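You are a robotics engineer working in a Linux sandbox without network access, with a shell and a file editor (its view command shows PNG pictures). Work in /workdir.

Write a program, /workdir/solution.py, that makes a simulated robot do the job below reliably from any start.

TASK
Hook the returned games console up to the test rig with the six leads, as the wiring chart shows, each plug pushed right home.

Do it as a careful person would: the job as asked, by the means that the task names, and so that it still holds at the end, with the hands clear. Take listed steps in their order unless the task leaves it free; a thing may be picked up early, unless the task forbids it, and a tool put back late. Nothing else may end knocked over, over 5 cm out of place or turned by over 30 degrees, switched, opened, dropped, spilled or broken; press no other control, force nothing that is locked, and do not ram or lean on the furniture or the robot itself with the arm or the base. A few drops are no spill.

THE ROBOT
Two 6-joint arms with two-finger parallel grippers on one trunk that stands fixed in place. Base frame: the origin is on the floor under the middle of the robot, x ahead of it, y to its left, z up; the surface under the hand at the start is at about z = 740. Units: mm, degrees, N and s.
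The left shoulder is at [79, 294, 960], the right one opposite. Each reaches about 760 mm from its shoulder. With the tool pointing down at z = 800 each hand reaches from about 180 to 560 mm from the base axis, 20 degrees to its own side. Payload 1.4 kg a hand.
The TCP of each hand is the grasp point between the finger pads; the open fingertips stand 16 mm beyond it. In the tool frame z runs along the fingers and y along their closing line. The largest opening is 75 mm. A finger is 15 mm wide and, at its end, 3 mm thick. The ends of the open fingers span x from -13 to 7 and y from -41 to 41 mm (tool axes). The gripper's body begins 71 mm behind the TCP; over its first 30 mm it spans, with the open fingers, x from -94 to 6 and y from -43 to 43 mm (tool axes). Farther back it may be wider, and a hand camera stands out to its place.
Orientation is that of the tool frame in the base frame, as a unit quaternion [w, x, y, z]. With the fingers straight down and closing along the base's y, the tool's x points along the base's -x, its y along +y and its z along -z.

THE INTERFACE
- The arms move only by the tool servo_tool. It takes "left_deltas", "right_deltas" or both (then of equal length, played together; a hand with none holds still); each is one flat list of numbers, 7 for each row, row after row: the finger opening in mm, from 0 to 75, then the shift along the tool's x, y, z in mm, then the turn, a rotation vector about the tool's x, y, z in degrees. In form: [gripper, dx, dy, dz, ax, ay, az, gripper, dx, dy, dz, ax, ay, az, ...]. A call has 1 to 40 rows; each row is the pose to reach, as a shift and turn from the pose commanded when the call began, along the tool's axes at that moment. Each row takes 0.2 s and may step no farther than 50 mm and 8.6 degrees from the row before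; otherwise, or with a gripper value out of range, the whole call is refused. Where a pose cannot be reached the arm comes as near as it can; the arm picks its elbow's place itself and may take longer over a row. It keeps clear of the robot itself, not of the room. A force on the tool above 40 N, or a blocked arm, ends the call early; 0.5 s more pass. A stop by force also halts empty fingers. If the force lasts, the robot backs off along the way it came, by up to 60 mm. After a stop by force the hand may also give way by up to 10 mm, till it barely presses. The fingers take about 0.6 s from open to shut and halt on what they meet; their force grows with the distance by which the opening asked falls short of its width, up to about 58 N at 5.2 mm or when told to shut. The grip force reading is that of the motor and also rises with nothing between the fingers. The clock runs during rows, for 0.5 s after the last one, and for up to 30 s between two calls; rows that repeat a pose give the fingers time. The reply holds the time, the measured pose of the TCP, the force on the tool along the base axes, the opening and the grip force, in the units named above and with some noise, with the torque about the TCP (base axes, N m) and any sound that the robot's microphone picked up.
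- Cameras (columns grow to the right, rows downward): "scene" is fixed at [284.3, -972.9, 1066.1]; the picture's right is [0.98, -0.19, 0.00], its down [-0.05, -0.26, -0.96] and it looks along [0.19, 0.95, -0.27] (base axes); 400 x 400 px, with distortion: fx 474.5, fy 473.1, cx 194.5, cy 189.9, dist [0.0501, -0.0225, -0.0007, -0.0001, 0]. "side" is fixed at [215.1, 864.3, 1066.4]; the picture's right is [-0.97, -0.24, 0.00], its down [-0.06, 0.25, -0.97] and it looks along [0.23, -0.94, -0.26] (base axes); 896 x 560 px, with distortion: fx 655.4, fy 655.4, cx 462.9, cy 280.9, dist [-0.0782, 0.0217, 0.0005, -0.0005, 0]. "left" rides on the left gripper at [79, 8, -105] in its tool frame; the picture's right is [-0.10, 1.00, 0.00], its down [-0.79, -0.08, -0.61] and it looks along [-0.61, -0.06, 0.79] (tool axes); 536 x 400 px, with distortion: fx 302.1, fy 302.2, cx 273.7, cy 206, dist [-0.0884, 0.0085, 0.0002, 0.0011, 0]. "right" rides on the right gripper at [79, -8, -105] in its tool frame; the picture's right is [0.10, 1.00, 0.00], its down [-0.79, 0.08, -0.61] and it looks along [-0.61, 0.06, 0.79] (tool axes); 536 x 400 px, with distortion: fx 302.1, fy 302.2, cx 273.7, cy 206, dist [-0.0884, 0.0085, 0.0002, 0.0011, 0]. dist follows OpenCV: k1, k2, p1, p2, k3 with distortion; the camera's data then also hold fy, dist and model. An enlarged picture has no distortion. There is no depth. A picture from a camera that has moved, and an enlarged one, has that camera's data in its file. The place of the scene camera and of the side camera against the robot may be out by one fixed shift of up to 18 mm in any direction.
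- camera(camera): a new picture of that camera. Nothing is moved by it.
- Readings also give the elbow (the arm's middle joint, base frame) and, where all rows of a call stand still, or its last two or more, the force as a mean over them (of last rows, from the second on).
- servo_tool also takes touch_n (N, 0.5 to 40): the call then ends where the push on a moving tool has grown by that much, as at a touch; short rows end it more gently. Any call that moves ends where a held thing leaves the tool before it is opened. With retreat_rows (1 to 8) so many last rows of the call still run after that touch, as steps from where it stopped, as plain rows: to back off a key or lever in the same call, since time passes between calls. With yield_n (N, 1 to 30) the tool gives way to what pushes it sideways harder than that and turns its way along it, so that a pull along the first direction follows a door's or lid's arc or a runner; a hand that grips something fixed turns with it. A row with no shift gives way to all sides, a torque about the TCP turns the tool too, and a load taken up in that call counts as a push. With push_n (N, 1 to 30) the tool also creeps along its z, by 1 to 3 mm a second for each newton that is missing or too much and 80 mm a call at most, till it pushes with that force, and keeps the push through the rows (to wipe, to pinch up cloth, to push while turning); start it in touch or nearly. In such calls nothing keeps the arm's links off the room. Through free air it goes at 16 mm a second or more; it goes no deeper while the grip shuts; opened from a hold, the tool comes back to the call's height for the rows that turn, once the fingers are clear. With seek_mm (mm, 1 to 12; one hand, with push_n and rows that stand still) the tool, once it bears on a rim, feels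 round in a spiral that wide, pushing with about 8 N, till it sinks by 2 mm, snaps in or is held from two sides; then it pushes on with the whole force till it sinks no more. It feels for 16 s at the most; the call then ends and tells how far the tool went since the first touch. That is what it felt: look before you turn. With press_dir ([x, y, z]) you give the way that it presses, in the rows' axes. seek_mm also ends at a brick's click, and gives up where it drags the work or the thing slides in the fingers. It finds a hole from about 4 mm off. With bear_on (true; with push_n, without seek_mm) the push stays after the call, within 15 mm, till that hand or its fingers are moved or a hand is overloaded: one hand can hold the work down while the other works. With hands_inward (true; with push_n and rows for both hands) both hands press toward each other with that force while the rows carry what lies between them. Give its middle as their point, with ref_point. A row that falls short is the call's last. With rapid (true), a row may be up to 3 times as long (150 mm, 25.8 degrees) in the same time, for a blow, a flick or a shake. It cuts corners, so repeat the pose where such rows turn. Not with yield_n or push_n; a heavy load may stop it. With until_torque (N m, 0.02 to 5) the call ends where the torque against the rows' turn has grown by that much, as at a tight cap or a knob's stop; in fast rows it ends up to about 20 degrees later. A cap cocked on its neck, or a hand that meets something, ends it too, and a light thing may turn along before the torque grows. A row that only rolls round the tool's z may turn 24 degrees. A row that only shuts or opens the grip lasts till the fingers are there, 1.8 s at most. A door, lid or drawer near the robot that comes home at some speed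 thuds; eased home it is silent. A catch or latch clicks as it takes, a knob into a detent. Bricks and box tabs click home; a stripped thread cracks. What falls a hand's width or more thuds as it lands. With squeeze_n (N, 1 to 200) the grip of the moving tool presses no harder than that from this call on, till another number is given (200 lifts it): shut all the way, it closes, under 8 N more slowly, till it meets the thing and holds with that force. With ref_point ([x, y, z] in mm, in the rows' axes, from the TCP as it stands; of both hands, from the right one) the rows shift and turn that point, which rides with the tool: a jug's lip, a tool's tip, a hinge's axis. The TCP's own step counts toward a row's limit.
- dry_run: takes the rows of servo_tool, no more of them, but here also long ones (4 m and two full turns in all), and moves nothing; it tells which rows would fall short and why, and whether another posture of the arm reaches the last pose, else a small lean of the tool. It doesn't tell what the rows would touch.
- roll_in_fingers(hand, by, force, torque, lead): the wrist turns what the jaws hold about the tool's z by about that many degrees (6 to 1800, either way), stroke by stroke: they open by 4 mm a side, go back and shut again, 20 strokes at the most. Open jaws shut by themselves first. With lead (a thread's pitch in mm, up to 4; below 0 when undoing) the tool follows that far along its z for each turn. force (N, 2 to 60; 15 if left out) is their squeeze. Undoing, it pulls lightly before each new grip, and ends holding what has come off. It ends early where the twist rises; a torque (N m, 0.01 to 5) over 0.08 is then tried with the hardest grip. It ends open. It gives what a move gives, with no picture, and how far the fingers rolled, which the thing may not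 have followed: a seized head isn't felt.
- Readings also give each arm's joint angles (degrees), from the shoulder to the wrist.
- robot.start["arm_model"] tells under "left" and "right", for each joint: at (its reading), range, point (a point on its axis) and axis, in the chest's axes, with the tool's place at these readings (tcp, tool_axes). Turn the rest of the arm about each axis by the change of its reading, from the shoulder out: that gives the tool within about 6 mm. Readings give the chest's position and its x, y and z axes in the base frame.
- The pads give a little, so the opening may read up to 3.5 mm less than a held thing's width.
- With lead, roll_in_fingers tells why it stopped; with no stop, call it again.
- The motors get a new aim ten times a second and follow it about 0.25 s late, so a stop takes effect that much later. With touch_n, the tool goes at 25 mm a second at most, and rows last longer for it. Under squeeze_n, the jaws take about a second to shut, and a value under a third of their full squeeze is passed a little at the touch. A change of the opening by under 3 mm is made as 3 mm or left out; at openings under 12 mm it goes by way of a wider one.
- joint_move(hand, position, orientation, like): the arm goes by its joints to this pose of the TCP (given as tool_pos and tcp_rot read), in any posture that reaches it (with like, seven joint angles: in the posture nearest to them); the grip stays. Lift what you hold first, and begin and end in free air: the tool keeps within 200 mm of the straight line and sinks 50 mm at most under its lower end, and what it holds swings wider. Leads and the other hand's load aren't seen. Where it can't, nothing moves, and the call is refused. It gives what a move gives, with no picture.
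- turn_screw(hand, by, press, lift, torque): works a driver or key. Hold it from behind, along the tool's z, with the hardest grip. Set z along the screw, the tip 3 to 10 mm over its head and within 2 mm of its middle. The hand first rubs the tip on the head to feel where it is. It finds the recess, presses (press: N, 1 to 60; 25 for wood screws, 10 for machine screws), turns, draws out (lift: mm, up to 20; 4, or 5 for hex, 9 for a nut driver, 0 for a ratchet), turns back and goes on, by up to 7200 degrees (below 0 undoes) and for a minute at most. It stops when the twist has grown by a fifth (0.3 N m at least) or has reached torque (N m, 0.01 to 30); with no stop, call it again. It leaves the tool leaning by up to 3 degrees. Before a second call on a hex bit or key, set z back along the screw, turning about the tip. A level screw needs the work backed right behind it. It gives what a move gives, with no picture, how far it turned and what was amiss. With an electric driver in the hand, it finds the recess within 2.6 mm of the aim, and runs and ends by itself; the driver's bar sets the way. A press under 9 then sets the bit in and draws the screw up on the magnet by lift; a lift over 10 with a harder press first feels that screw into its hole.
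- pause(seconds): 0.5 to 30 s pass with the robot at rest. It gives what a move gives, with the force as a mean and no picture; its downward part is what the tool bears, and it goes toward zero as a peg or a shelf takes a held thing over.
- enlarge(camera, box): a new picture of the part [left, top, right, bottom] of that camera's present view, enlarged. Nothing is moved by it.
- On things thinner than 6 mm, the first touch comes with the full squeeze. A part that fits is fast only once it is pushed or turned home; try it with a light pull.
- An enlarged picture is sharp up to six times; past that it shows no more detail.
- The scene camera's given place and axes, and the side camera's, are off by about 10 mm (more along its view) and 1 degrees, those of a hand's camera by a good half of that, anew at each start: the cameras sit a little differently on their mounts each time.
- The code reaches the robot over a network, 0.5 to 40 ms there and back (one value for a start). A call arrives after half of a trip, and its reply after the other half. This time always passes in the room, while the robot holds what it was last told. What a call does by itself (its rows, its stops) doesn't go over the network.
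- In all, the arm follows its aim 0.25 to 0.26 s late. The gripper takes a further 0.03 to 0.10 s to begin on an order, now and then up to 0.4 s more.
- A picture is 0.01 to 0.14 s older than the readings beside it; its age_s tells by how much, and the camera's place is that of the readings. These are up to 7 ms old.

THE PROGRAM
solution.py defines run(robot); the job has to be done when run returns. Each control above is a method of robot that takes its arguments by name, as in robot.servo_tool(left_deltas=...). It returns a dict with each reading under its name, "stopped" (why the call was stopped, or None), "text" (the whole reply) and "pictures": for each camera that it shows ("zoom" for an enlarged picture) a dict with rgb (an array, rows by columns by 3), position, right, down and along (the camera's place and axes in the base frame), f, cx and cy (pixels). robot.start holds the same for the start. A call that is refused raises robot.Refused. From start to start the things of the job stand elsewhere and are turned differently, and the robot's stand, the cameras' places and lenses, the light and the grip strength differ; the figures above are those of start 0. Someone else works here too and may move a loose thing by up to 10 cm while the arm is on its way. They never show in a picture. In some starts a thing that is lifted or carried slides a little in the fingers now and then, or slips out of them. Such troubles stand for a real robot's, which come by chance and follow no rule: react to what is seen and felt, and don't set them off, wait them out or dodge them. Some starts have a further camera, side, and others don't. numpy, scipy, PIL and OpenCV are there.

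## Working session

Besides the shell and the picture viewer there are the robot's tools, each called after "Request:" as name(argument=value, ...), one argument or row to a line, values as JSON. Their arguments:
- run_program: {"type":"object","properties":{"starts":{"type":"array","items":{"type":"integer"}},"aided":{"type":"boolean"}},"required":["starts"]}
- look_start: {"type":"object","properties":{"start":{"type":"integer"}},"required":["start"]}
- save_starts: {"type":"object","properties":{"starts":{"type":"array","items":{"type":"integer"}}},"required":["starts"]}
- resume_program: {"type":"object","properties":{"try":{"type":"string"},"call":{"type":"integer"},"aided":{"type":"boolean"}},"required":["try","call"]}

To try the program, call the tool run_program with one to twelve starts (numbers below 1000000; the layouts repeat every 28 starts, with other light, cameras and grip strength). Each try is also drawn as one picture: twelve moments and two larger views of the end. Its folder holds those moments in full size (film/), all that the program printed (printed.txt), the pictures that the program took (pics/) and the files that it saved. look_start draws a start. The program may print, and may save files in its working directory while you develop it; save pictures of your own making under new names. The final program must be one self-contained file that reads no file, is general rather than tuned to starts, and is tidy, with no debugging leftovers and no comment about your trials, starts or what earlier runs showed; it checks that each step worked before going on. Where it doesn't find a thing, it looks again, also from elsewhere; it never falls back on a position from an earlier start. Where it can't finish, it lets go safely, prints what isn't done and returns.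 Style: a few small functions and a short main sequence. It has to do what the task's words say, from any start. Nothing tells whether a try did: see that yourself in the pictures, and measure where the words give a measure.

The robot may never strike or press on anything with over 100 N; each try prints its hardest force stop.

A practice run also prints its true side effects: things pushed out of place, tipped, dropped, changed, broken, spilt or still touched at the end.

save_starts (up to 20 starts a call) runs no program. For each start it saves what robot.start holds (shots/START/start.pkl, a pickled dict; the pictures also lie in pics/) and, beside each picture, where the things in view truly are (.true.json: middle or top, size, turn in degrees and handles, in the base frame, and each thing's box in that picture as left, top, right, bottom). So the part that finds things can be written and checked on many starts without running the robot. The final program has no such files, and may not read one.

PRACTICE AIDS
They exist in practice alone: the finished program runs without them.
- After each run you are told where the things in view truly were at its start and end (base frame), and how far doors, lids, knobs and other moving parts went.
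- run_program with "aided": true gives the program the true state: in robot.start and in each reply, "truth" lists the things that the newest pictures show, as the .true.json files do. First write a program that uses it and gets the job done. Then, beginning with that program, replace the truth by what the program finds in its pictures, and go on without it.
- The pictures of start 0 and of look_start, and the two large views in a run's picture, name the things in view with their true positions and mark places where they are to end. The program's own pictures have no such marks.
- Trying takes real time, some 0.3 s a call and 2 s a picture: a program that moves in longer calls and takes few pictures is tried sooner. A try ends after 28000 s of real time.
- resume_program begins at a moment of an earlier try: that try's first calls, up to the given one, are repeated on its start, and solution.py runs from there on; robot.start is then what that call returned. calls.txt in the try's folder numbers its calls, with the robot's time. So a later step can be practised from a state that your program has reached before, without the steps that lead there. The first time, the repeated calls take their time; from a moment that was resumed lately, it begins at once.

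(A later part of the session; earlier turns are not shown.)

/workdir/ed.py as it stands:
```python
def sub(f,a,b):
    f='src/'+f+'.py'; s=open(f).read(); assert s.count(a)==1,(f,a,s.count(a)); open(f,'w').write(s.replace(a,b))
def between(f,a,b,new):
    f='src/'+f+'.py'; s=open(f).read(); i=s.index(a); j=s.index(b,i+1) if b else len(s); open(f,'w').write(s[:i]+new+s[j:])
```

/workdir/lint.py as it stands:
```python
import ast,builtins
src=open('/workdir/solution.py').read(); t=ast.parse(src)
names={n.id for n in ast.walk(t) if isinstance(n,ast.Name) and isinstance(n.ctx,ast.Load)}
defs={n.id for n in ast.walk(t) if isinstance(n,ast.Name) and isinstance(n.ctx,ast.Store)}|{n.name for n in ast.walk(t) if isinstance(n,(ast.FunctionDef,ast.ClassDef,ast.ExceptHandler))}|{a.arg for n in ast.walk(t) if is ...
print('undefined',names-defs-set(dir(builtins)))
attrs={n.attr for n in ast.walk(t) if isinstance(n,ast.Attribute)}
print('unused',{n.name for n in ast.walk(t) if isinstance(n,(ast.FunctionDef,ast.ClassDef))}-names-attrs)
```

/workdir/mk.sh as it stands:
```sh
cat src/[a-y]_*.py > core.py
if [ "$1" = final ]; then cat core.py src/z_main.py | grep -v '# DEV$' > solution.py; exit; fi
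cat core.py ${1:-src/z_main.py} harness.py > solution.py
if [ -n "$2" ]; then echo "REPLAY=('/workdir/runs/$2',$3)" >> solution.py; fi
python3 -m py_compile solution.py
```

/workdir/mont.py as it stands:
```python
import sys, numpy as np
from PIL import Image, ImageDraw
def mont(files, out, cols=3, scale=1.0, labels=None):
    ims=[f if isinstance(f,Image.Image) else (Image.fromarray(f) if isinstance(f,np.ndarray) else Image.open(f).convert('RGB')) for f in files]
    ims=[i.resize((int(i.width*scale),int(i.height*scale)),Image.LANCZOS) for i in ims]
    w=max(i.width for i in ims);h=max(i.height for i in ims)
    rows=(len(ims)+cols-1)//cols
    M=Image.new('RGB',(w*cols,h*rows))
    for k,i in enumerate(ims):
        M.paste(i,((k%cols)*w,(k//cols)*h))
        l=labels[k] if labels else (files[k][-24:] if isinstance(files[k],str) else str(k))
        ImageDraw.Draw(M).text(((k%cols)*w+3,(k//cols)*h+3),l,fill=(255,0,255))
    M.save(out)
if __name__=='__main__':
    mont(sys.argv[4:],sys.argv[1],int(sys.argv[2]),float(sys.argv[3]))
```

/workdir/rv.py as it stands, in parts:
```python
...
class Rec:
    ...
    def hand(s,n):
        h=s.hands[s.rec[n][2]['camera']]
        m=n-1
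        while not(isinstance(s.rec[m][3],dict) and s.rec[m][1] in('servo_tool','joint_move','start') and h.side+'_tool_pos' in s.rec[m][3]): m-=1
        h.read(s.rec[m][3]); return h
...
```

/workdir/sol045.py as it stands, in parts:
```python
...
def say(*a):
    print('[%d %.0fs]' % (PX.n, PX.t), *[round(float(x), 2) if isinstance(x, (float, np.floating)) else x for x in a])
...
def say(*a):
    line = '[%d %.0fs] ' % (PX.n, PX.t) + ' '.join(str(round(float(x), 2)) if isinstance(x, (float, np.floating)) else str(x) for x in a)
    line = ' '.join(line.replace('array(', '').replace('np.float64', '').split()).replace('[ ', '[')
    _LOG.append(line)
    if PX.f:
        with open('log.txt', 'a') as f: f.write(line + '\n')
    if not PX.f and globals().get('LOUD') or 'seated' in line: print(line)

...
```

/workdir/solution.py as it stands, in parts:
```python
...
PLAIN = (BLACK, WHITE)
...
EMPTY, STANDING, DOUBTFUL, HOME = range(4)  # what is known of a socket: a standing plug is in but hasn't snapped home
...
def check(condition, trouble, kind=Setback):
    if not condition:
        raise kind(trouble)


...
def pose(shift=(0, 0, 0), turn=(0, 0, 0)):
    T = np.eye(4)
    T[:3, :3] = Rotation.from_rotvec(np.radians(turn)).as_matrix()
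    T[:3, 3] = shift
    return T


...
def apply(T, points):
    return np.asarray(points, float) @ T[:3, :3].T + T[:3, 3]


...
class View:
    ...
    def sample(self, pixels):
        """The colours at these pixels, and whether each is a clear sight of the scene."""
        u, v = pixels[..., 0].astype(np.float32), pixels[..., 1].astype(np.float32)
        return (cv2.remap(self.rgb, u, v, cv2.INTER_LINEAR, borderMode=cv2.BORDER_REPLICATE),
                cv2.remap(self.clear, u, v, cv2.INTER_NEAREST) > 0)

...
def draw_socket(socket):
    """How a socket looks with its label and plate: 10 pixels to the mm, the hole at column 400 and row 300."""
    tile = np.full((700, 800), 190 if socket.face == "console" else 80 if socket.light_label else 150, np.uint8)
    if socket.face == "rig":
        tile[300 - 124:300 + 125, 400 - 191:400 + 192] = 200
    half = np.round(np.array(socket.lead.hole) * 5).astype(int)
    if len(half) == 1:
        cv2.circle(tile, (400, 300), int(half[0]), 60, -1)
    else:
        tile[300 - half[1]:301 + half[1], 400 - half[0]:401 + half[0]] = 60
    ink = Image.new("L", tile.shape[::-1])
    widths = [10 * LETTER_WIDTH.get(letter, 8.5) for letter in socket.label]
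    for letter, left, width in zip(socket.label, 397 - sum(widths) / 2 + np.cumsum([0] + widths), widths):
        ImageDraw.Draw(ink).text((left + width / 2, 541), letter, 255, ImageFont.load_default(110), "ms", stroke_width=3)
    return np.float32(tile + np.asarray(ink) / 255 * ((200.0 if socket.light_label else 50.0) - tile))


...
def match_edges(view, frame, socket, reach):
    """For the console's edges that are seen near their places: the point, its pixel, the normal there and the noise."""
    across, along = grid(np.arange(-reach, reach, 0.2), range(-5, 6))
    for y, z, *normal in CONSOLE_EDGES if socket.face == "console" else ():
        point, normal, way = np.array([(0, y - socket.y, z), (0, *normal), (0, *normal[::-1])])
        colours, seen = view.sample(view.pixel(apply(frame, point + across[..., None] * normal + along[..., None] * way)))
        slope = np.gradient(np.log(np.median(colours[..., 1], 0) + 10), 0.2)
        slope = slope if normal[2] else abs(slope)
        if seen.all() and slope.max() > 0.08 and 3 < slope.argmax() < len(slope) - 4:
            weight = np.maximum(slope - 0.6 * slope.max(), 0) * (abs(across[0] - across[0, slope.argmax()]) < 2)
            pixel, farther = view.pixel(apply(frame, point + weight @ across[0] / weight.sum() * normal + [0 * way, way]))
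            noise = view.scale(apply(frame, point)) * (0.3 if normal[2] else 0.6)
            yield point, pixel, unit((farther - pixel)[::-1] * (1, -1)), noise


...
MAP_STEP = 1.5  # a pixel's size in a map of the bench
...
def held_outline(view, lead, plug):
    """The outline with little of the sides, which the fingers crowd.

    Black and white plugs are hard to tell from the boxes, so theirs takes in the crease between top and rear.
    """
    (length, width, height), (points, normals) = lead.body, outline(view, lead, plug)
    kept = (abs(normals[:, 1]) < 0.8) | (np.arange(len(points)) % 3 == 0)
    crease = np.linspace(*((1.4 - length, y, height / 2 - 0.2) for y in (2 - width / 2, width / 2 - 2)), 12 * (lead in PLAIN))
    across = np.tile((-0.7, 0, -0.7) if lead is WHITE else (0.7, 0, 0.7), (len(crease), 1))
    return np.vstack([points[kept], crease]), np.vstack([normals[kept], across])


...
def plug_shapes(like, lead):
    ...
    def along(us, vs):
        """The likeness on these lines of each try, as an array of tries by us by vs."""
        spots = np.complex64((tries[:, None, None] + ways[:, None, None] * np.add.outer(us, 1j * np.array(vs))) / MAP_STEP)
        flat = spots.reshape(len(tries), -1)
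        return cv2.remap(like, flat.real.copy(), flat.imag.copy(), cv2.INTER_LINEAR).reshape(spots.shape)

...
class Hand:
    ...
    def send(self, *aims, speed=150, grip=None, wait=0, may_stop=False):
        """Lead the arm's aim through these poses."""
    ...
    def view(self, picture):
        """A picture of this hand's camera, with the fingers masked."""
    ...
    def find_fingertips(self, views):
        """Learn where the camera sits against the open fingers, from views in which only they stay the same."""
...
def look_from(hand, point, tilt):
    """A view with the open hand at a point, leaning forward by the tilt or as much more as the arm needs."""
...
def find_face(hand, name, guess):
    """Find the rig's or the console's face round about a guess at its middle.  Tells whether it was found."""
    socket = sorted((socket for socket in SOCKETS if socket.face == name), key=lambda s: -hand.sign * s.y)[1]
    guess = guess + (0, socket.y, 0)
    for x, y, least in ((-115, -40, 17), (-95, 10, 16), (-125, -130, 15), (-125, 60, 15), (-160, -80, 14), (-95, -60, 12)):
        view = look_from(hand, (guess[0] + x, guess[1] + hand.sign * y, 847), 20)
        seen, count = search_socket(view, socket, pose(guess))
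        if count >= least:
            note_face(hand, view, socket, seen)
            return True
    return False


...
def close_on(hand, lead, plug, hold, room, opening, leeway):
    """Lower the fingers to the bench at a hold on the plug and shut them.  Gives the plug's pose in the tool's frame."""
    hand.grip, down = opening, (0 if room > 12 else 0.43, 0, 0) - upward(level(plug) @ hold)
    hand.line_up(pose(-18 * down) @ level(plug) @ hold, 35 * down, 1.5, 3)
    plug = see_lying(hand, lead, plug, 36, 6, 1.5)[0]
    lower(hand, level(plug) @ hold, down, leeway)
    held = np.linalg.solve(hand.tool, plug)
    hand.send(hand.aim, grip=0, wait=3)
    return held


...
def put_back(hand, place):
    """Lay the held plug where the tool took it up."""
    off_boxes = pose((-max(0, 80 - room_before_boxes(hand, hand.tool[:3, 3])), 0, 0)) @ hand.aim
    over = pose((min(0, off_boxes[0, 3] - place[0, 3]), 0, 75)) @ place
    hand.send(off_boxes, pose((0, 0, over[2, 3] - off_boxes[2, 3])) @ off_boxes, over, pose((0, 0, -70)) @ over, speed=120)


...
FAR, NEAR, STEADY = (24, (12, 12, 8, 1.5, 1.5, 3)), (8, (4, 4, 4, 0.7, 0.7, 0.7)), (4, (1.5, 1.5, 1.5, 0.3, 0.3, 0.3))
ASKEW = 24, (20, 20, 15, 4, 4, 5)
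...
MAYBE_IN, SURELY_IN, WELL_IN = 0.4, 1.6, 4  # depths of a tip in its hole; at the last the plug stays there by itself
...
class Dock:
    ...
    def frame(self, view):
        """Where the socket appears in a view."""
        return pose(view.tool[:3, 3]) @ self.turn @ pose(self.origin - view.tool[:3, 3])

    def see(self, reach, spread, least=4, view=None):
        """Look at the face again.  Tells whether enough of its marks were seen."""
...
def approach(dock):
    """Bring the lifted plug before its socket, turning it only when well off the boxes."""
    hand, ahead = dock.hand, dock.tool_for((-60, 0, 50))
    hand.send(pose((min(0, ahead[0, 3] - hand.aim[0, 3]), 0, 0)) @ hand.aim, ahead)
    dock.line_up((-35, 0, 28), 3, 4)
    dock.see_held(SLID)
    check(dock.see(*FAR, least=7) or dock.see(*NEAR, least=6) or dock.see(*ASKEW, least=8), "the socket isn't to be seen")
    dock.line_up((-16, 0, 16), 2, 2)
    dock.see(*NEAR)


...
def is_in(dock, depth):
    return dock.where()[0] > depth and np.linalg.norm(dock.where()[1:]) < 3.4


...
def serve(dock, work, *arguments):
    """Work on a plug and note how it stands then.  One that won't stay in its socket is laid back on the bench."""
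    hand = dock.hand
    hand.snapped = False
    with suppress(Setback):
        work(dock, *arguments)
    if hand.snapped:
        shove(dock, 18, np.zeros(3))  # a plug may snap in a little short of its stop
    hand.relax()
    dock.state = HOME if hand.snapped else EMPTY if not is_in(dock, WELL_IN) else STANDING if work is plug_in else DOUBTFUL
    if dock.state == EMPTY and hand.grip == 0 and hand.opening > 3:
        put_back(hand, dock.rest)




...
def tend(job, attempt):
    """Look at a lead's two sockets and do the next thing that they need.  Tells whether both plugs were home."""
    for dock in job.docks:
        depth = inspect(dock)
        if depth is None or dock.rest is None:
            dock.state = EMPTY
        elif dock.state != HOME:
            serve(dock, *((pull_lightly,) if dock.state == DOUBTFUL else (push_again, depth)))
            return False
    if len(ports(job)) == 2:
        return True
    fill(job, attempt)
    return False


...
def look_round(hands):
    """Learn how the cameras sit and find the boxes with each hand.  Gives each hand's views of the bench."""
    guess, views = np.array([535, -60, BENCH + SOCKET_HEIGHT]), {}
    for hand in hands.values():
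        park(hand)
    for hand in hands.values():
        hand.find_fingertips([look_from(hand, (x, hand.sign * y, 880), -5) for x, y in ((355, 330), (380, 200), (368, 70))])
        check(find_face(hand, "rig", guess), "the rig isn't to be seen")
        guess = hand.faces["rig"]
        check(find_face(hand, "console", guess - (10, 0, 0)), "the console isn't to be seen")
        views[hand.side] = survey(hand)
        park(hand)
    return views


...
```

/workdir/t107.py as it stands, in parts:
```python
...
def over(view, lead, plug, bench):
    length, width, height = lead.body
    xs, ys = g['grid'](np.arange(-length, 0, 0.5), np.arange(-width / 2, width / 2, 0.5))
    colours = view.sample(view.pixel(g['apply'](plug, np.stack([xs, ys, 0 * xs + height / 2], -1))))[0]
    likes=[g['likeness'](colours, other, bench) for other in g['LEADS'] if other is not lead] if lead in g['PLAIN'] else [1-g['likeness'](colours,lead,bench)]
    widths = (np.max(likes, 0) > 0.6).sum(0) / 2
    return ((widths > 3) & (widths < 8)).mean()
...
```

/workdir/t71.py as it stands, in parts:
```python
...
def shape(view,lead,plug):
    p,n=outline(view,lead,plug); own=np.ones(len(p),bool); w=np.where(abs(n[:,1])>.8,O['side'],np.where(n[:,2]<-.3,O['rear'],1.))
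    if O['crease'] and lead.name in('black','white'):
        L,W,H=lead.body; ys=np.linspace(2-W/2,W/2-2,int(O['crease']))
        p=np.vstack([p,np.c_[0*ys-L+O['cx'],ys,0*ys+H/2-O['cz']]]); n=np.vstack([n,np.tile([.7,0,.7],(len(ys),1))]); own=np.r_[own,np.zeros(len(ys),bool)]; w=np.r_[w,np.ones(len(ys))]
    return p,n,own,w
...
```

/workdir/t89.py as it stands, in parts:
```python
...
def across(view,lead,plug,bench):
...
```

```bash
cd /workdir; cat > tmp/e.py <<'EOF'
from ed import *
sub('c_face','''    ink = Image.new("L", tile.shape[::-1])
''','''    ink, font = Image.new("L", tile.shape[::-1]), ImageFont.load_default(110)
''')
sub('c_face','255, ImageFont.load_default(110), "ms"','255, font, "ms"')
sub('c_face','''        colours, seen = view.sample(view.pixel(apply(frame, point + across[..., None] * normal + along[..., None] * way)))
''','''        window = point + across[..., None] * normal + along[..., None] * way
        colours, seen = view.sample(view.pixel(apply(frame, window)))
''')
sub('c_face','''            pixel, farther = view.pixel(apply(frame, point + weight @ across[0] / weight.sum() * normal + [0 * way, way]))
''','''            edge = point + weight @ across[0] / weight.sum() * normal
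            pixel, farther = view.pixel(apply(frame, [edge, edge + way]))
''')
sub('d_plug','''    crease = np.linspace(*((1.4 - length, y, height / 2 - 0.2) for y in (2 - width / 2, width / 2 - 2)), 12 * (lead in PLAIN))
''','''    end = np.array([1.4 - length, width / 2 - 2, height / 2 - 0.2])
    crease = np.linspace(end * (1, -1, 1), end, 12 if lead in PLAIN else 0)
''')
sub('d_spot','''        spots = np.complex64((tries[:, None, None] + ways[:, None, None] * np.add.outer(us, 1j * np.array(vs))) / MAP_STEP)
''','''        lines = np.add.outer(us, 1j * np.array(vs))
        spots = np.complex64((tries[:, None, None] + ways[:, None, None] * lines) / MAP_STEP)
''')
sub('f_find','''    for x, y, least in ((-115, -40, 17), (-95, 10, 16), (-125, -130, 15), (-125, 60, 15), (-160, -80, 14), (-95, -60, 12)):
''','''    for x, y, least in ((-115, -40, 17), (-95, 10, 16), (-125, -130, 15),
                        (-125, 60, 15), (-160, -80, 14), (-95, -60, 12)):
''')
sub('g_pick','''"""Lower the fingers to the bench at a hold on the plug and shut them.  Gives the plug's pose in the tool's frame."""''','''"""Lower the fingers to the bench at a hold on the plug and shut them.  Gives its pose in the tool's frame."""''')
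sub('g_pick','''    hand.send(off_boxes, pose((0, 0, over[2, 3] - off_boxes[2, 3])) @ off_boxes, over, pose((0, 0, -70)) @ over, speed=120)
''','''    raised = pose((0, 0, over[2, 3] - off_boxes[2, 3])) @ off_boxes
    hand.send(off_boxes, raised, over, pose((0, 0, -70)) @ over, speed=120)
''')
sub('h_dock','''    check(dock.see(*FAR, least=7) or dock.see(*NEAR, least=6) or dock.see(*ASKEW, least=8), "the socket isn't to be seen")
''','''    found = dock.see(*FAR, least=7) or dock.see(*NEAR, least=6) or dock.see(*ASKEW, least=8)
    check(found, "the socket isn't to be seen")
''')
sub('h_dock','''    dock.state = HOME if hand.snapped else EMPTY if not is_in(dock, WELL_IN) else STANDING if work is plug_in else DOUBTFUL
''','''    if hand.snapped:
        dock.state = HOME
    elif is_in(dock, WELL_IN):
        dock.state = STANDING if work is plug_in else DOUBTFUL
    else:
        dock.state = EMPTY
''')
sub('z_main','''        hand.find_fingertips([look_from(hand, (x, hand.sign * y, 880), -5) for x, y in ((355, 330), (380, 200), (368, 70))])
''','''        hand.find_fingertips([look_from(hand, (x, hand.sign * y, 880), -5)
                              for x, y in ((355, 330), (380, 200), (368, 70))])
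''')
sub('z_main','''        elif dock.state != HOME:
            say('== again', dock.socket.label, dock.state, depth)  # DEV
            serve(dock, *((pull_lightly,) if dock.state == DOUBTFUL else (push_again, depth)))
            return False
''','''        elif dock.state == DOUBTFUL:
            say('== again PULL', dock.socket.label, depth)  # DEV
            serve(dock, pull_lightly)
            return False
        elif dock.state != HOME:
            say('== again', dock.socket.label, depth)  # DEV
            serve(dock, push_again, depth)
            return False
''')
EOF
PYTHONPATH=. python3 tmp/e.py; sh mk.sh final; python3 lint.py; awk 'length>120{print NR": "length}' solution.py; grep -n "say(\|PX\|DEV\|truth\|open(" solution.py; sed -n '/^def ports/,$p' solution.py | sed -n '125,260p'
```

```text
undefined set()
unused {'__init__'}
    fill(job, attempt)
    return False


def connect(job, attempts):
    """Work on a lead till both of its plugs are seen home.  Tells whether they already were."""
    for attempt in attempts:
        with suppress(Setback):
            if tend(job, attempt):
                break
        let_go(job.hand)
    park(job.hand)
    return attempt == attempts[0]


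def look_round(hands):
    """Learn how the cameras sit and find the boxes with each hand.  Gives each hand's views of the bench."""
    guess, views = np.array([535, -60, BENCH + SOCKET_HEIGHT]), {}
    for hand in hands.values():
        park(hand)
    for hand in hands.values():
        hand.find_fingertips([look_from(hand, (x, hand.sign * y, 880), -5)
                              for x, y in ((355, 330), (380, 200), (368, 70))])
        check(find_face(hand, "rig", guess), "the rig isn't to be seen")
        guess = hand.faces["rig"]
        check(find_face(hand, "console", guess - (10, 0, 0)), "the console isn't to be seen")
        views[hand.side] = survey(hand)
        park(hand)
    return views


def bow(one, other):
    """Points that a lead takes up when it's plugged into these two docks: its cable's bow, and room by its plugs."""
    half, turn = (one.origin - other.origin)[1] / 2, np.linspace(0, np.pi, 50)
    deep = np.sqrt(max(0, 2 * ((one.lead.cable + 6) / np.pi) ** 2 - half ** 2))
    cable = (one.origin + other.origin)[:2] / 2 + np.c_[-40 - deep * np.sin(turn), half * np.cos(turn)]
    return [*cable, *(dock.origin[:2] + (x, y) for dock in (one, other) for x in (-55, -35, -15) for y in (-14, 0, 14))]


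def hooks(taken, docks, ends):
    """How many of a lead's ends would lie inside a bow and carry its cable along to a socket outside it."""
    def inside(point):
        return cv2.pointPolygonTest(cv2.convexHull(np.float32(taken)), point[:2].tolist(), False) > 0

    return sum(inside(grip_spot(dock.lead, plug)) and not inside(dock.origin - (30, 0, 0))
               for dock, plug in zip(docks, inner_first(docks[0].hand, ends)))


def hindrance(first, later, ends):
    """How much it hampers the work to plug in the first pair of docks before the later one."""
    def crowding(lead, taken, room):
        return sum(max(0, room - clearance(taken, grip_spot(lead, plug))) ** 2 for plug in ends[lead])

    lead, taken, cable = later[0].lead, bow(*first), lane(ends[later[0].lead])
    detours = [sum(np.linalg.norm(dock.origin[:2] - (40, 0) - point) for dock in later) - lead.cable
               for point in taken if clearance(cable, point) < 7]
    inward = 0 < later[0].socket.y / first[0].socket.y < 1
    return (crowding(lead, taken, 40) + 8 * crowding(first[0].lead, cable, first[0].lead.body[1] / 2 + 16)
            + 0.1 * (max([40] + detours) - 40) ** 2 + 1500 * hooks(taken, later, ends[lead]) + 120 * inward)


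def plan_jobs(docks, ends, under):
    """The leads in the order that takes the upper ones first and keeps each clearest of the other cables."""
    pairs = {lead: [dock for dock in docks if dock.lead is lead] for lead in LEADS}
    costs = {(a, b): hindrance(pairs[a], pairs[b], ends) + 1500 * ((a, b) in under)
             for a, b in itertools.permutations(LEADS, 2)}
    order = min(itertools.permutations(LEADS), key=lambda leads: sum(map(costs.get, itertools.combinations(leads, 2))))
    return [Job(pairs[lead][0].hand, lead, pairs[lead], [point for first in order[:k] for point in bow(*pairs[first])])
            for k, lead in enumerate(order)]


def make_room(job, ends):
    """Draw this lead's plugs aside where an earlier lead's cable would come to lie over them."""
    covered = [plug for plug in ends[job.lead] if clearance(job.taken, grip_spot(job.lead, plug)) < 18]
    job.taken.extend(point for lead in LEADS if lead is not job.lead for point in lane(ends[lead]))
    for plug in covered:
        for attempt in range(2):
            with suppress(Setback):
                pull_clear(job, plug, attempt)
                break
            let_go(job.hand)
        park(job.hand)


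def run(robot):
    states = dict.fromkeys(SOCKETS, EMPTY)
    hands = {side: Hand(robot, side, states) for side in ("left", "right")}
    docks = [Dock(hands[socket.lead.hand], socket) for socket in SOCKETS]
    with suppress(Setback):
        views = look_round(hands)
        ends = {lead: both_ends(lead, loose_plugs(hands[lead.hand], views[lead.hand], lead)) for lead in LEADS}
        jobs = plan_jobs(docks, ends, crossings(hands, views, ends))
        for job in jobs:
            make_room(job, ends)
        for first in range(0, 24, 6):
            untouched = [connect(job, range(first, first + 6)) for job in jobs]
            if all(untouched):
                break
    for socket in SOCKETS:
        if states[socket] != HOME:
            print(f"Not done: the {socket.lead.name} plug isn't home in {socket.label}.")
```

Request:
run_program(
  starts=[170,171,172,173,174,175,176,178,180,182,183,184],
)

```text
start 170: the program ran to its end; ended at 1303 s after 989 calls; force stops 0; side effects: none; picture: runs/046_start170/film.png
truly, at the start (base frame, mm): black lead middle [381.0, 168.0, 742.0]; black plug middle [348.0, 375.0, 746.0], turned 9.0 degrees; black plug middle [413.0, -38.0, 746.0], turned -171.0 degrees; red lead middle [488.0, 165.0, 742.0]; red plug middle [495.0, 373.0, 746.0], turned -2.0 degrees; red plug middle [480.0, -42.0, 746.0], turned 178.0 degrees; green lead middle [336.0, 98.0, 743.0]; green plug middle [323.0, 265.0, 746.0], turned 6.0 degrees; green plug middle [334.0, -70.0, 746.0], turned 176.0 degrees; white lead middle [445.0, -338.0, 742.0]; white plug middle [445.0, -174.0, 745.0], turned 0.0 degrees; white plug middle [445.0, -501.0, 745.0], turned -180.0 degrees; blue lead middle [495.0, -358.0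, 742.0]; blue plug middle [486.0, -150.0, 745.0], turned 3.0 degrees; blue plug middle [505.0, -567.0, 745.0], turned -177.0 degrees; yellow lead middle [354.0, -326.0, 742.0]
truly, at the end (base frame, mm): black lead middle [441.0, 168.0, 761.0]; black plug middle [518.0, 317.0, 774.0], turned -89.0 degrees; black plug middle [520.0, 20.0, 774.0], turned -91.0 degrees; red lead middle [424.0, 90.0, 754.0]; red plug middle [517.0, 212.0, 774.0], turned -90.0 degrees; red plug middle [519.0, -27.0, 773.0], turned -90.0 degrees; green lead middle [450.0, 33.0, 766.0]; green plug middle [523.0, 137.0, 774.0], turned -90.0 degrees; green plug middle [524.0, -73.0, 774.0], turned -91.0 degrees; white lead middle [443.0, -214.0, 761.0]; white plug middle [520.0, -119.0, 774.0], turned -88.0 degrees; white plug middle [518.0, -305.0, 774.0], turned -90.0 degrees; blue lead middle [425.0, -285.0, 754.0]; blue plug middle [520.0, -165.0, 773.0], turned -90.0 degrees; blue plug middle [519.0, -405.0, 774.0], turned -90.0 degrees; yellow lead middle [440.0, -359.0, 763.0]

start 171: the program ran to its end; ended at 1173 s after 949 calls; force stops 0; side effects: none; picture: runs/046_start171/film.png
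truly, at the start (base frame, mm): black lead middle [360.0, 193.0, 742.0]; black plug middle [358.0, 402.0, 746.0], turned 1.0 degrees; black plug middle [362.0, -16.0, 746.0], turned -179.0 degrees; red lead middle [469.0, 283.0, 742.0]; red plug middle [460.0, 490.0, 746.0], turned 2.0 degrees; red plug middle [478.0, 75.0, 746.0], turned -178.0 degrees; green lead middle [441.0, 241.0, 743.0]; green plug middle [454.0, 408.0, 746.0], turned -5.0 degrees; green plug middle [427.0, 73.0, 746.0], turned 175.0 degrees; white lead middle [445.0, -238.0, 742.0]; white plug middle [445.0, -75.0, 745.0], turned 0.0 degrees; white plug middle [445.0, -401.0, 745.0], turned 180.0 degrees; blue lead middle [485.0, -212.0, 742.0]; blue plug middle [479.0, -4.0, 745.0], turned 2.0 degrees; blue plug middle [492.0, -420.0, 745.0], turned -178.0 degrees; yellow lead middle [322.0, -178.0, 742.0]
truly, at the end (base frame, mm): black lead middle [440.0, 270.0, 763.0]; black plug middle [519.0, 417.0, 774.0], turned -89.0 degrees; black plug middle [520.0, 121.0, 774.0], turned -91.0 degrees; red lead middle [423.0, 195.0, 754.0]; red plug middle [517.0, 312.0, 774.0], turned -89.0 degrees; red plug middle [519.0, 75.0, 774.0], turned -90.0 degrees; green lead middle [449.0, 134.0, 762.0]; green plug middle [523.0, 237.0, 774.0], turned -90.0 degrees; green plug middle [524.0, 29.0, 774.0], turned -90.0 degrees; white lead middle [445.0, -113.0, 757.0]; white plug middle [520.0, -18.0, 773.0], turned -89.0 degrees; white plug middle [518.0, -205.0, 774.0], turned -91.0 degrees; blue lead middle [426.0, -182.0, 753.0]; blue plug middle [520.0, -64.0, 774.0], turned -88.0 degrees; blue plug middle [518.0, -305.0, 774.0], turned -90.0 degrees; yellow lead middle [442.0, -259.0, 763.0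]

start 172: the program ran to its end; ended at 1177 s after 951 calls; force stops 0; side effects: none; picture: runs/046_start172/film.png
truly, at the start (base frame, mm): black lead middle [349.0, 18.0, 742.0]; black plug middle [386.0, 223.0, 746.0], turned -10.0 degrees; black plug middle [312.0, -188.0, 746.0], turned 170.0 degrees; red lead middle [485.0, 141.0, 742.0]; red plug middle [491.0, 348.0, 746.0], turned -2.0 degrees; red plug middle [478.0, -67.0, 746.0], turned 178.0 degrees; green lead middle [406.0, 120.0, 743.0]; green plug middle [425.0, 287.0, 746.0], turned -7.0 degrees; green plug middle [386.0, -47.0, 746.0], turned 173.0 degrees; white lead middle [378.0, -389.0, 742.0]; white plug middle [378.0, -225.0, 745.0], turned 0.0 degrees; white plug middle [378.0, -552.0, 745.0], turned -180.0 degrees; blue lead middle [483.0, -430.0, 742.0]; blue plug middle [473.0, -221.0, 745.0], turned 3.0 degrees; blue plug middle [493.0, -638.0, 745.0], turned -177.0 degrees; yellow lead middle [323.0, -297.0, 744.0]
truly, at the end (base frame, mm): black lead middle [441.0, 120.0, 764.0]; black plug middle [519.0, 267.0, 774.0], turned -90.0 degrees; black plug middle [520.0, -30.0, 774.0], turned -90.0 degrees; red lead middle [424.0, 44.0, 754.0]; red plug middle [517.0, 162.0, 774.0], turned -90.0 degrees; red plug middle [519.0, -76.0, 773.0], turned -90.0 degrees; green lead middle [450.0, -18.0, 762.0]; green plug middle [523.0, 87.0, 774.0], turned -90.0 degrees; green plug middle [524.0, -122.0, 774.0], turned -91.0 degrees; white lead middle [443.0, -263.0, 761.0]; white plug middle [520.0, -169.0, 774.0], turned -89.0 degrees; white plug middle [518.0, -355.0, 774.0], turned -90.0 degrees; blue lead middle [425.0, -335.0, 754.0]; blue plug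 middle [520.0, -214.0, 774.0], turned -89.0 degrees; blue plug middle [518.0, -455.0, 774.0], turned -90.0 degrees; yellow lead middle [440.0, -408.0, 762.0]

start 173: the program ran to its end; ended at 1147 s after 926 calls; force stops 0; side effects: none; picture: runs/046_start173/film.png
truly, at the start (base frame, mm): black lead middle [384.0, 27.0, 742.0]; black plug middle [409.0, 234.0, 746.0], turned -7.0 degrees; black plug middle [356.0, -180.0, 746.0], turned 170.0 degrees; red lead middle [484.0, 124.0, 742.0]; red plug middle [490.0, 331.0, 746.0], turned -2.0 degrees; red plug middle [478.0, -84.0, 746.0], turned 178.0 degrees; green lead middle [445.0, 102.0, 743.0]; green plug middle [445.0, 270.0, 746.0], turned 0.0 degrees; green plug middle [445.0, -66.0, 746.0], turned -180.0 degrees; white lead middle [314.0, -279.0, 742.0]; white plug middle [276.0, -120.0, 745.0], turned 14.0 degrees; white plug middle [353.0, -438.0, 745.0], turned -166.0 degrees; blue lead middle [406.0, -293.0, 745.0]; blue plug middle [350.0, -93.0, 746.0], turned 14.0 degrees; blue plug middle [471.0, -490.0, 745.0], turned -163.0 degrees; yellow lead middle [405.0, -388.0, 742.0]
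truly, at the end (base frame, mm): black lead middle [443.0, 119.0, 758.0]; black plug middle [519.0, 267.0, 774.0], turned -89.0 degrees; black plug middle [520.0, -33.0, 774.0], turned -90.0 degrees; red lead middle [424.0, 44.0, 754.0]; red plug middle [517.0, 162.0, 774.0], turned -89.0 degrees; red plug middle [519.0, -79.0, 773.0], turned -90.0 degrees; green lead middle [451.0, -19.0, 763.0]; green plug middle [523.0, 87.0, 774.0], turned -89.0 degrees; green plug middle [524.0, -125.0, 774.0], turned -91.0 degrees; white lead middle [442.0, -266.0, 765.0]; white plug middle [520.0, -172.0, 774.0], turned -88.0 degrees; white plug middle [518.0, -355.0, 774.0], turned -90.0 degrees; blue lead middle [424.0, -333.0, 755.0]; blue plug middle [520.0, -217.0, 774.0], turned -89.0 degrees; blue plug middle [518.0, -455.0, 774.0], turned -90.0 degrees; yellow lead middle [440.0, -411.0, 761.0]

start 174: the program ran to its end; ended at 1256 s after 964 calls; force stops 0; side effects: none; picture: runs/046_start174/film.png
truly, at the start (base frame, mm): black lead middle [326.0, 152.0, 742.0]; black plug middle [280.0, 354.0, 746.0], turned 11.0 degrees; black plug middle [374.0, -49.0, 746.0], turned -174.0 degrees; red lead middle [487.0, 211.0, 742.0]; red plug middle [495.0, 418.0, 746.0], turned -2.0 degrees; red plug middle [478.0, 3.0, 746.0], turned 178.0 degrees; green lead middle [316.0, 61.0, 744.0]; green plug middle [378.0, 217.0, 746.0], turned -21.0 degrees; green plug middle [250.0, -93.0, 746.0], turned 157.0 degrees; white lead middle [445.0, -288.0, 742.0]; white plug middle [445.0, -124.0, 745.0], turned 0.0 degrees; white plug middle [445.0, -451.0, 745.0], turned -180.0 degrees; blue lead middle [491.0, -309.0, 742.0]; blue plug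 middle [488.0, -100.0, 745.0], turned 1.0 degrees; blue plug middle [495.0, -517.0, 745.0], turned -179.0 degrees; yellow lead middle [352.0, -300.0, 742.0]
truly, at the end (base frame, mm): black lead middle [440.0, 220.0, 762.0]; black plug middle [519.0, 367.0, 774.0], turned -90.0 degrees; black plug middle [520.0, 72.0, 774.0], turned -92.0 degrees; red lead middle [424.0, 141.0, 754.0]; red plug middle [517.0, 262.0, 774.0], turned -90.0 degrees; red plug middle [519.0, 26.0, 773.0], turned -91.0 degrees; green lead middle [449.0, 84.0, 763.0]; green plug middle [523.0, 187.0, 774.0], turned -90.0 degrees; green plug middle [524.0, -20.0, 774.0], turned -90.0 degrees; white lead middle [443.0, -162.0, 761.0]; white plug middle [520.0, -67.0, 774.0], turned -88.0 degrees; white plug middle [518.0, -255.0, 774.0], turned -91.0 degrees; blue lead middle [426.0, -234.0, 754.0]; blue plug middle [520.0, -112.0, 774.0], turned -90.0 degrees; blue plug middle [519.0, -355.0, 774.0], turned -90.0 degrees; yellow lead middle [441.0, -308.0, 763.0]

start 175: the program ran to its end; ended at 1151 s after 936 calls; force stops 0; side effects: none; picture: runs/046_start175/film.png
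truly, at the start (base frame, mm): black lead middle [393.0, 290.0, 743.0]; black plug middle [441.0, 493.0, 746.0], turned -13.0 degrees; black plug middle [342.0, 88.0, 747.0], turned 165.0 degrees; red lead middle [366.0, 189.0, 742.0]; red plug middle [362.0, 397.0, 746.0], turned 1.0 degrees; red plug middle [371.0, -18.0, 746.0], turned 180.0 degrees; green lead middle [446.0, 227.0, 743.0]; green plug middle [461.0, 395.0, 746.0], turned -5.0 degrees; green plug middle [431.0, 60.0, 746.0], turned 175.0 degrees; white lead middle [344.0, -181.0, 742.0]; white plug middle [316.0, -20.0, 745.0], turned 10.0 degrees; white plug middle [372.0, -342.0, 745.0], turned -170.0 degrees; blue lead middle [458.0, -240.0, 743.0]; blue plug middle [445.0, -33.0, 745.0], turned 6.0 degrees; blue plug middle [424.0, -440.0, 745.0], turned 157.0 degrees; yellow lead middle [468.0, -327.0, 742.0]
truly, at the end (base frame, mm): black lead middle [437.0, 278.0, 756.0]; black plug middle [519.0, 417.0, 774.0], turned -90.0 degrees; black plug middle [520.0, 135.0, 774.0], turned -91.0 degrees; red lead middle [421.0, 196.0, 755.0]; red plug middle [517.0, 312.0, 774.0], turned -90.0 degrees; red plug middle [519.0, 89.0, 773.0], turned -90.0 degrees; green lead middle [447.0, 142.0, 758.0]; green plug middle [523.0, 237.0, 774.0], turned -90.0 degrees; green plug middle [524.0, 43.0, 774.0], turned -90.0 degrees; white lead middle [446.0, -105.0, 765.0]; white plug middle [520.0, -4.0, 774.0], turned -89.0 degrees; white plug middle [518.0, -205.0, 774.0], turned -90.0 degrees; blue lead middle [429.0, -173.0, 755.0]; blue plug middle [520.0, -50.0, 774.0], turned -88.0 degrees; blue plug middle [518.0, -305.0, 774.0], turned -90.0 degrees; yellow lead middle [450.0, -251.0,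 755.0]

start 176: the program ran to its end; ended at 1308 s after 996 calls; force stops 0; side effects: none; picture: runs/046_start176/film.png
truly, at the start (base frame, mm): black lead middle [339.0, 107.0, 742.0]; black plug middle [379.0, 311.0, 746.0], turned -11.0 degrees; black plug middle [298.0, -98.0, 746.0], turned 169.0 degrees; red lead middle [480.0, 202.0, 742.0]; red plug middle [480.0, 409.0, 746.0], turned 0.0 degrees; red plug middle [480.0, -5.0, 746.0], turned 180.0 degrees; green lead middle [407.0, 211.0, 743.0]; green plug middle [427.0, 378.0, 746.0], turned -7.0 degrees; green plug middle [386.0, 44.0, 746.0], turned 173.0 degrees; white lead middle [360.0, -207.0, 742.0]; white plug middle [344.0, -44.0, 745.0], turned 6.0 degrees; white plug middle [365.0, -370.0, 745.0], turned 178.0 degrees; blue lead middle [506.0, -348.0, 742.0]; blue plug middle [481.0, -142.0, 745.0], turned 7.0 degrees; blue plug middle [532.0, -555.0, 745.0], turned -173.0 degrees; yellow lead middle [406.0, -291.0, 742.0]
truly, at the end (base frame, mm): black lead middle [437.0, 226.0, 762.0]; black plug middle [519.0, 367.0, 774.0], turned -89.0 degrees; black plug middle [520.0, 82.0, 774.0], turned -91.0 degrees; red lead middle [421.0, 146.0, 754.0]; red plug middle [517.0, 262.0, 774.0], turned -90.0 degrees; red plug middle [519.0, 36.0, 773.0], turned -90.0 degrees; green lead middle [446.0, 90.0, 763.0]; green plug middle [523.0, 187.0, 774.0], turned -90.0 degrees; green plug middle [524.0, -10.0, 774.0], turned -90.0 degrees; white lead middle [446.0, -157.0, 765.0]; white plug middle [520.0, -56.0, 774.0], turned -89.0 degrees; white plug middle [518.0, -255.0, 774.0], turned -89.0 degrees; blue lead middle [428.0, -227.0, 754.0]; blue plug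 middle [520.0, -103.0, 773.0], turned -88.0 degrees; blue plug middle [518.0, -355.0, 774.0], turned -90.0 degrees; yellow lead middle [446.0, -303.0, 761.0]

start 178: the program ran to its end; ended at 1302 s after 1015 calls; force stops 0; side effects: none; picture: runs/046_start178/film.png
truly, at the start (base frame, mm): black lead middle [345.0, 245.0, 742.0]; black plug middle [356.0, 454.0, 746.0], turned -3.0 degrees; black plug middle [335.0, 37.0, 746.0], turned 177.0 degrees; red lead middle [492.0, 256.0, 742.0]; red plug middle [499.0, 463.0, 746.0], turned -2.0 degrees; red plug middle [485.0, 48.0, 746.0], turned 178.0 degrees; green lead middle [433.0, 214.0, 743.0]; green plug middle [440.0, 382.0, 746.0], turned -2.0 degrees; green plug middle [426.0, 46.0, 746.0], turned 178.0 degrees; white lead middle [347.0, -212.0, 742.0]; white plug middle [335.0, -49.0, 745.0], turned 4.0 degrees; white plug middle [359.0, -375.0, 745.0], turned -176.0 degrees; blue lead middle [501.0, -290.0, 742.0]; blue plug middle [478.0, -83.0, 745.0], turned 7.0 degrees; blue plug middle [525.0, -497.0, 745.0], turned -173.0 degrees; yellow lead middle [443.0, -263.0, 742.0]
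truly, at the end (base frame, mm): black lead middle [440.0, 270.0, 762.0]; black plug middle [518.0, 417.0, 774.0], turned -89.0 degrees; black plug middle [520.0, 123.0, 774.0], turned -91.0 degrees; red lead middle [423.0, 195.0, 754.0]; red plug middle [517.0, 312.0, 774.0], turned -90.0 degrees; red plug middle [519.0, 76.0, 773.0], turned -90.0 degrees; green lead middle [449.0, 135.0, 763.0]; green plug middle [523.0, 237.0, 774.0], turned -90.0 degrees; green plug middle [524.0, 30.0, 774.0], turned -90.0 degrees; white lead middle [443.0, -112.0, 764.0]; white plug middle [520.0, -16.0, 774.0], turned -89.0 degrees; white plug middle [519.0, -205.0, 774.0], turned -90.0 degrees; blue lead middle [425.0, -181.0, 755.0]; blue plug middle [520.0, -62.0, 773.0], turned -88.0 degrees; blue plug middle [518.0, -305.0, 774.0], turned -90.0 degrees; yellow lead middle [442.0, -257.0, 761.0]

start 180: the program ran to its end; ended at 1174 s after 935 calls; force stops 0; side effects: none; picture: runs/046_start180/film.png
truly, at the start (base frame, mm): black lead middle [329.0, 128.0, 742.0]; black plug middle [346.0, 336.0, 746.0], turned -5.0 degrees; black plug middle [312.0, -80.0, 746.0], turned 175.0 degrees; red lead middle [490.0, 205.0, 742.0]; red plug middle [484.0, 413.0, 746.0], turned 2.0 degrees; red plug middle [496.0, -2.0, 746.0], turned -178.0 degrees; green lead middle [433.0, 246.0, 743.0]; green plug middle [429.0, 414.0, 746.0], turned 2.0 degrees; green plug middle [438.0, 78.0, 746.0], turned -178.0 degrees; white lead middle [401.0, -238.0, 742.0]; white plug middle [363.0, -79.0, 745.0], turned 14.0 degrees; white plug middle [439.0, -397.0, 745.0], turned -166.0 degrees; blue lead middle [479.0, -315.0, 742.0]; blue plug middle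 [465.0, -107.0, 745.0], turned 4.0 degrees; blue plug middle [494.0, -523.0, 745.0], turned -176.0 degrees; yellow lead middle [334.0, -220.0, 742.0]
truly, at the end (base frame, mm): black lead middle [441.0, 220.0, 763.0]; black plug middle [519.0, 367.0, 774.0], turned -89.0 degrees; black plug middle [520.0, 70.0, 774.0], turned -91.0 degrees; red lead middle [424.0, 144.0, 754.0]; red plug middle [517.0, 262.0, 774.0], turned -90.0 degrees; red plug middle [519.0, 24.0, 774.0], turned -90.0 degrees; green lead middle [449.0, 84.0, 762.0]; green plug middle [523.0, 187.0, 774.0], turned -90.0 degrees; green plug middle [524.0, -22.0, 774.0], turned -90.0 degrees; white lead middle [443.0, -163.0, 762.0]; white plug middle [520.0, -68.0, 774.0], turned -89.0 degrees; white plug middle [518.0, -255.0, 774.0], turned -90.0 degrees; blue lead middle [425.0, -235.0, 754.0]; blue plug middle [520.0, -114.0, 774.0], turned -90.0 degrees; blue plug middle [518.0, -355.0, 774.0], turned -90.0 degrees; yellow lead middle [441.0, -309.0, 763.0]

start 182: the program ran to its end; ended at 1257 s after 981 calls; force stops 1, the hardest at 40 N; side effects: none; picture: runs/046_start182/film.png
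truly, at the start (base frame, mm): black lead middle [341.0, 156.0, 742.0]; black plug middle [328.0, 364.0, 746.0], turned 3.0 degrees; black plug middle [353.0, -53.0, 746.0], turned -177.0 degrees; red lead middle [483.0, 211.0, 742.0]; red plug middle [488.0, 419.0, 746.0], turned -1.0 degrees; red plug middle [478.0, 4.0, 746.0], turned 179.0 degrees; green lead middle [393.0, 219.0, 743.0]; green plug middle [394.0, 387.0, 746.0], turned -1.0 degrees; green plug middle [391.0, 52.0, 746.0], turned 179.0 degrees; white lead middle [445.0, -288.0, 742.0]; white plug middle [445.0, -125.0, 745.0], turned 0.0 degrees; white plug middle [445.0, -451.0, 745.0], turned 180.0 degrees; blue lead middle [473.0, -314.0, 742.0]; blue plug middle [479.0, -106.0, 745.0], turned -2.0 degrees; blue plug middle [466.0, -523.0, 745.0], turned 178.0 degrees; yellow lead middle [308.0, -227.0, 742.0]
truly, at the end (base frame, mm): black lead middle [440.0, 222.0, 758.0]; black plug middle [519.0, 367.0, 774.0], turned -89.0 degrees; black plug middle [520.0, 75.0, 774.0], turned -91.0 degrees; red lead middle [437.0, 143.0, 755.0]; red plug middle [517.0, 262.0, 775.0], turned -90.0 degrees; red plug middle [518.0, 27.0, 774.0], turned -85.0 degrees; green lead middle [450.0, 88.0, 757.0]; green plug middle [523.0, 187.0, 774.0], turned -89.0 degrees; green plug middle [524.0, -17.0, 774.0], turned -91.0 degrees; white lead middle [444.0, -161.0, 761.0]; white plug middle [520.0, -64.0, 774.0], turned -89.0 degrees; white plug middle [518.0, -255.0, 774.0], turned -90.0 degrees; blue lead middle [426.0, -233.0, 754.0]; blue plug middle [520.0, -109.0, 774.0], turned -90.0 degrees; blue plug middle [518.0, -355.0, 774.0], turned -91.0 degrees; yellow lead middle [443.0, -307.0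, 763.0]

start 183: the program ran to its end; ended at 1227 s after 965 calls; force stops 0; side effects: none; picture: runs/046_start183/film.png
truly, at the start (base frame, mm): black lead middle [393.0, 211.0, 742.0]; black plug middle [375.0, 419.0, 746.0], turned 5.0 degrees; black plug middle [411.0, 3.0, 746.0], turned -175.0 degrees; red lead middle [497.0, 243.0, 742.0]; red plug middle [492.0, 450.0, 746.0], turned 1.0 degrees; red plug middle [502.0, 35.0, 746.0], turned -179.0 degrees; green lead middle [360.0, 142.0, 743.0]; green plug middle [345.0, 309.0, 746.0], turned 5.0 degrees; green plug middle [374.0, -25.0, 746.0], turned -175.0 degrees; white lead middle [331.0, -238.0, 742.0]; white plug middle [321.0, -75.0, 745.0], turned 4.0 degrees; white plug middle [341.0, -401.0, 745.0], turned -176.0 degrees; blue lead middle [468.0, -283.0, 742.0]; blue plug middle [455.0, -75.0, 745.0], turned 4.0 degrees; blue plug middle [482.0, -491.0, 745.0], turned -176.0 degrees; yellow lead middle [417.0, -324.0, 742.0]
truly, at the end (base frame, mm): black lead middle [438.0, 224.0, 761.0]; black plug middle [519.0, 367.0, 774.0], turned -90.0 degrees; black plug middle [520.0, 79.0, 774.0], turned -91.0 degrees; red lead middle [422.0, 145.0, 754.0]; red plug middle [517.0, 262.0, 774.0], turned -90.0 degrees; red plug middle [519.0, 33.0, 773.0], turned -91.0 degrees; green lead middle [447.0, 88.0, 765.0]; green plug middle [523.0, 187.0, 774.0], turned -90.0 degrees; green plug middle [524.0, -13.0, 774.0], turned -90.0 degrees; white lead middle [445.0, -158.0, 765.0]; white plug middle [520.0, -60.0, 774.0], turned -89.0 degrees; white plug middle [518.0, -255.0, 774.0], turned -89.0 degrees; blue lead middle [428.0, -227.0, 755.0]; blue plug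 middle [520.0, -106.0, 774.0], turned -89.0 degrees; blue plug middle [518.0, -355.0, 774.0], turned -90.0 degrees; yellow lead middle [444.0, -305.0, 761.0]

start 184: the program ran to its end; ended at 1325 s after 1012 calls; force stops 0; side effects: none; picture: runs/046_start184/film.png
truly, at the start (base frame, mm): black lead middle [283.0, 74.0, 742.0]; black plug middle [269.0, 283.0, 746.0], turned 4.0 degrees; black plug middle [291.0, -134.0, 746.0], turned 180.0 degrees; red lead middle [486.0, 202.0, 742.0]; red plug middle [482.0, 409.0, 746.0], turned 1.0 degrees; red plug middle [489.0, -6.0, 746.0], turned -179.0 degrees; green lead middle [438.0, 190.0, 743.0]; green plug middle [447.0, 358.0, 746.0], turned -3.0 degrees; green plug middle [430.0, 23.0, 746.0], turned 177.0 degrees; white lead middle [366.0, -180.0, 742.0]; white plug middle [365.0, -16.0, 745.0], turned 0.0 degrees; white plug middle [367.0, -343.0, 745.0], turned -180.0 degrees; blue lead middle [482.0, -318.0, 742.0]; blue plug middle [490.0, -110.0, 745.0], turned -2.0 degrees; blue plug middle [474.0, -527.0, 745.0], turned 178.0 degrees; yellow lead middle [332.0, -272.0, 742.0]
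truly, at the end (base frame, mm): black lead middle [439.0, 223.0, 762.0]; black plug middle [519.0, 367.0, 774.0], turned -89.0 degrees; black plug middle [520.0, 75.0, 774.0], turned -92.0 degrees; red lead middle [423.0, 145.0, 754.0]; red plug middle [517.0, 262.0, 774.0], turned -90.0 degrees; red plug middle [519.0, 28.0, 773.0], turned -89.0 degrees; green lead middle [448.0, 87.0, 762.0]; green plug middle [523.0, 187.0, 774.0], turned -90.0 degrees; green plug middle [524.0, -18.0, 774.0], turned -90.0 degrees; white lead middle [444.0, -160.0, 761.0]; white plug middle [520.0, -64.0, 774.0], turned -89.0 degrees; white plug middle [518.0, -255.0, 774.0], turned -90.0 degrees; blue lead middle [426.0, -233.0, 754.0]; blue plug middle [520.0, -110.0, 774.0], turned -90.0 degrees; blue plug middle [518.0, -355.0, 774.0], turned -90.0 degrees; yellow lead middle [442.0, -306.0, 763.0]
```

```bash
cd /workdir; cp solution.py sol046_final.py; ls runs/046_start182; ls runs/046_start182/pics | wc -l; ls runs/046_start182/pics | tail -8; tail -5 runs/046_start182/calls.txt; wc -c runs/046_start*/printed.txt | tail -13
```

```text
calls.txt
film
film.png
pics
printed.txt
solution.py
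876
993_right.json
993_right.png
994_zoom.json
994_zoom.png
996_right.json
996_right.png
997_zoom.json
997_zoom.png
977 1251.8 s enlarge
978 1254.3 s servo_tool
979 1254.3 s camera
980 1255.0 s enlarge
981 1256.8 s servo_tool
0 runs/046_start170/printed.txt
0 runs/046_start171/printed.txt
0 runs/046_start172/printed.txt
0 runs/046_start173/printed.txt
0 runs/046_start174/printed.txt
0 runs/046_start175/printed.txt
0 runs/046_start176/printed.txt
0 runs/046_start178/printed.txt
0 runs/046_start180/printed.txt
0 runs/046_start182/printed.txt
0 runs/046_start183/printed.txt
0 runs/046_start184/printed.txt
0 total
```

```bash
cd /workdir; cat > fin.py <<'EOF'
"""fin.py run: the last twelve close looks of each try, one row a try"""
import sys,glob,numpy as np,cv2
from mont import mont
run=int(sys.argv[1]); ims=[];lab=[]
for d in sorted(glob.glob(f'runs/{run:03d}_start*'),key=lambda d:int(d.split('start')[1])):
    if sys.argv[2:] and d.split('start')[1] not in sys.argv[2:]: continue
    fs=sorted(glob.glob(d+'/pics/*_zoom.png'),key=lambda f:int(f.split('/')[-1].split('_')[0]))[-12:]
    for k,f in enumerate(fs):
        im=cv2.imread(f)[::-1,::-1,::-1]; h,w=im.shape[:2]; im=im[h//8:h*7//8,w//5:w*4//5]
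        ims.append(cv2.resize((255*(im/255)**.8).astype(np.uint8),(320,300),interpolation=cv2.INTER_AREA)); lab.append(d.split('start')[1] if k==0 else ' ')
mont(ims,'tmp/a.png',6 if sys.argv[2:] else 12,0.75 if sys.argv[2:] else 0.42,lab)
EOF
python3 fin.py 46 182; cp tmp/a.png tmp/b.png; python3 fin.py 46
```

```text
(no output)
```

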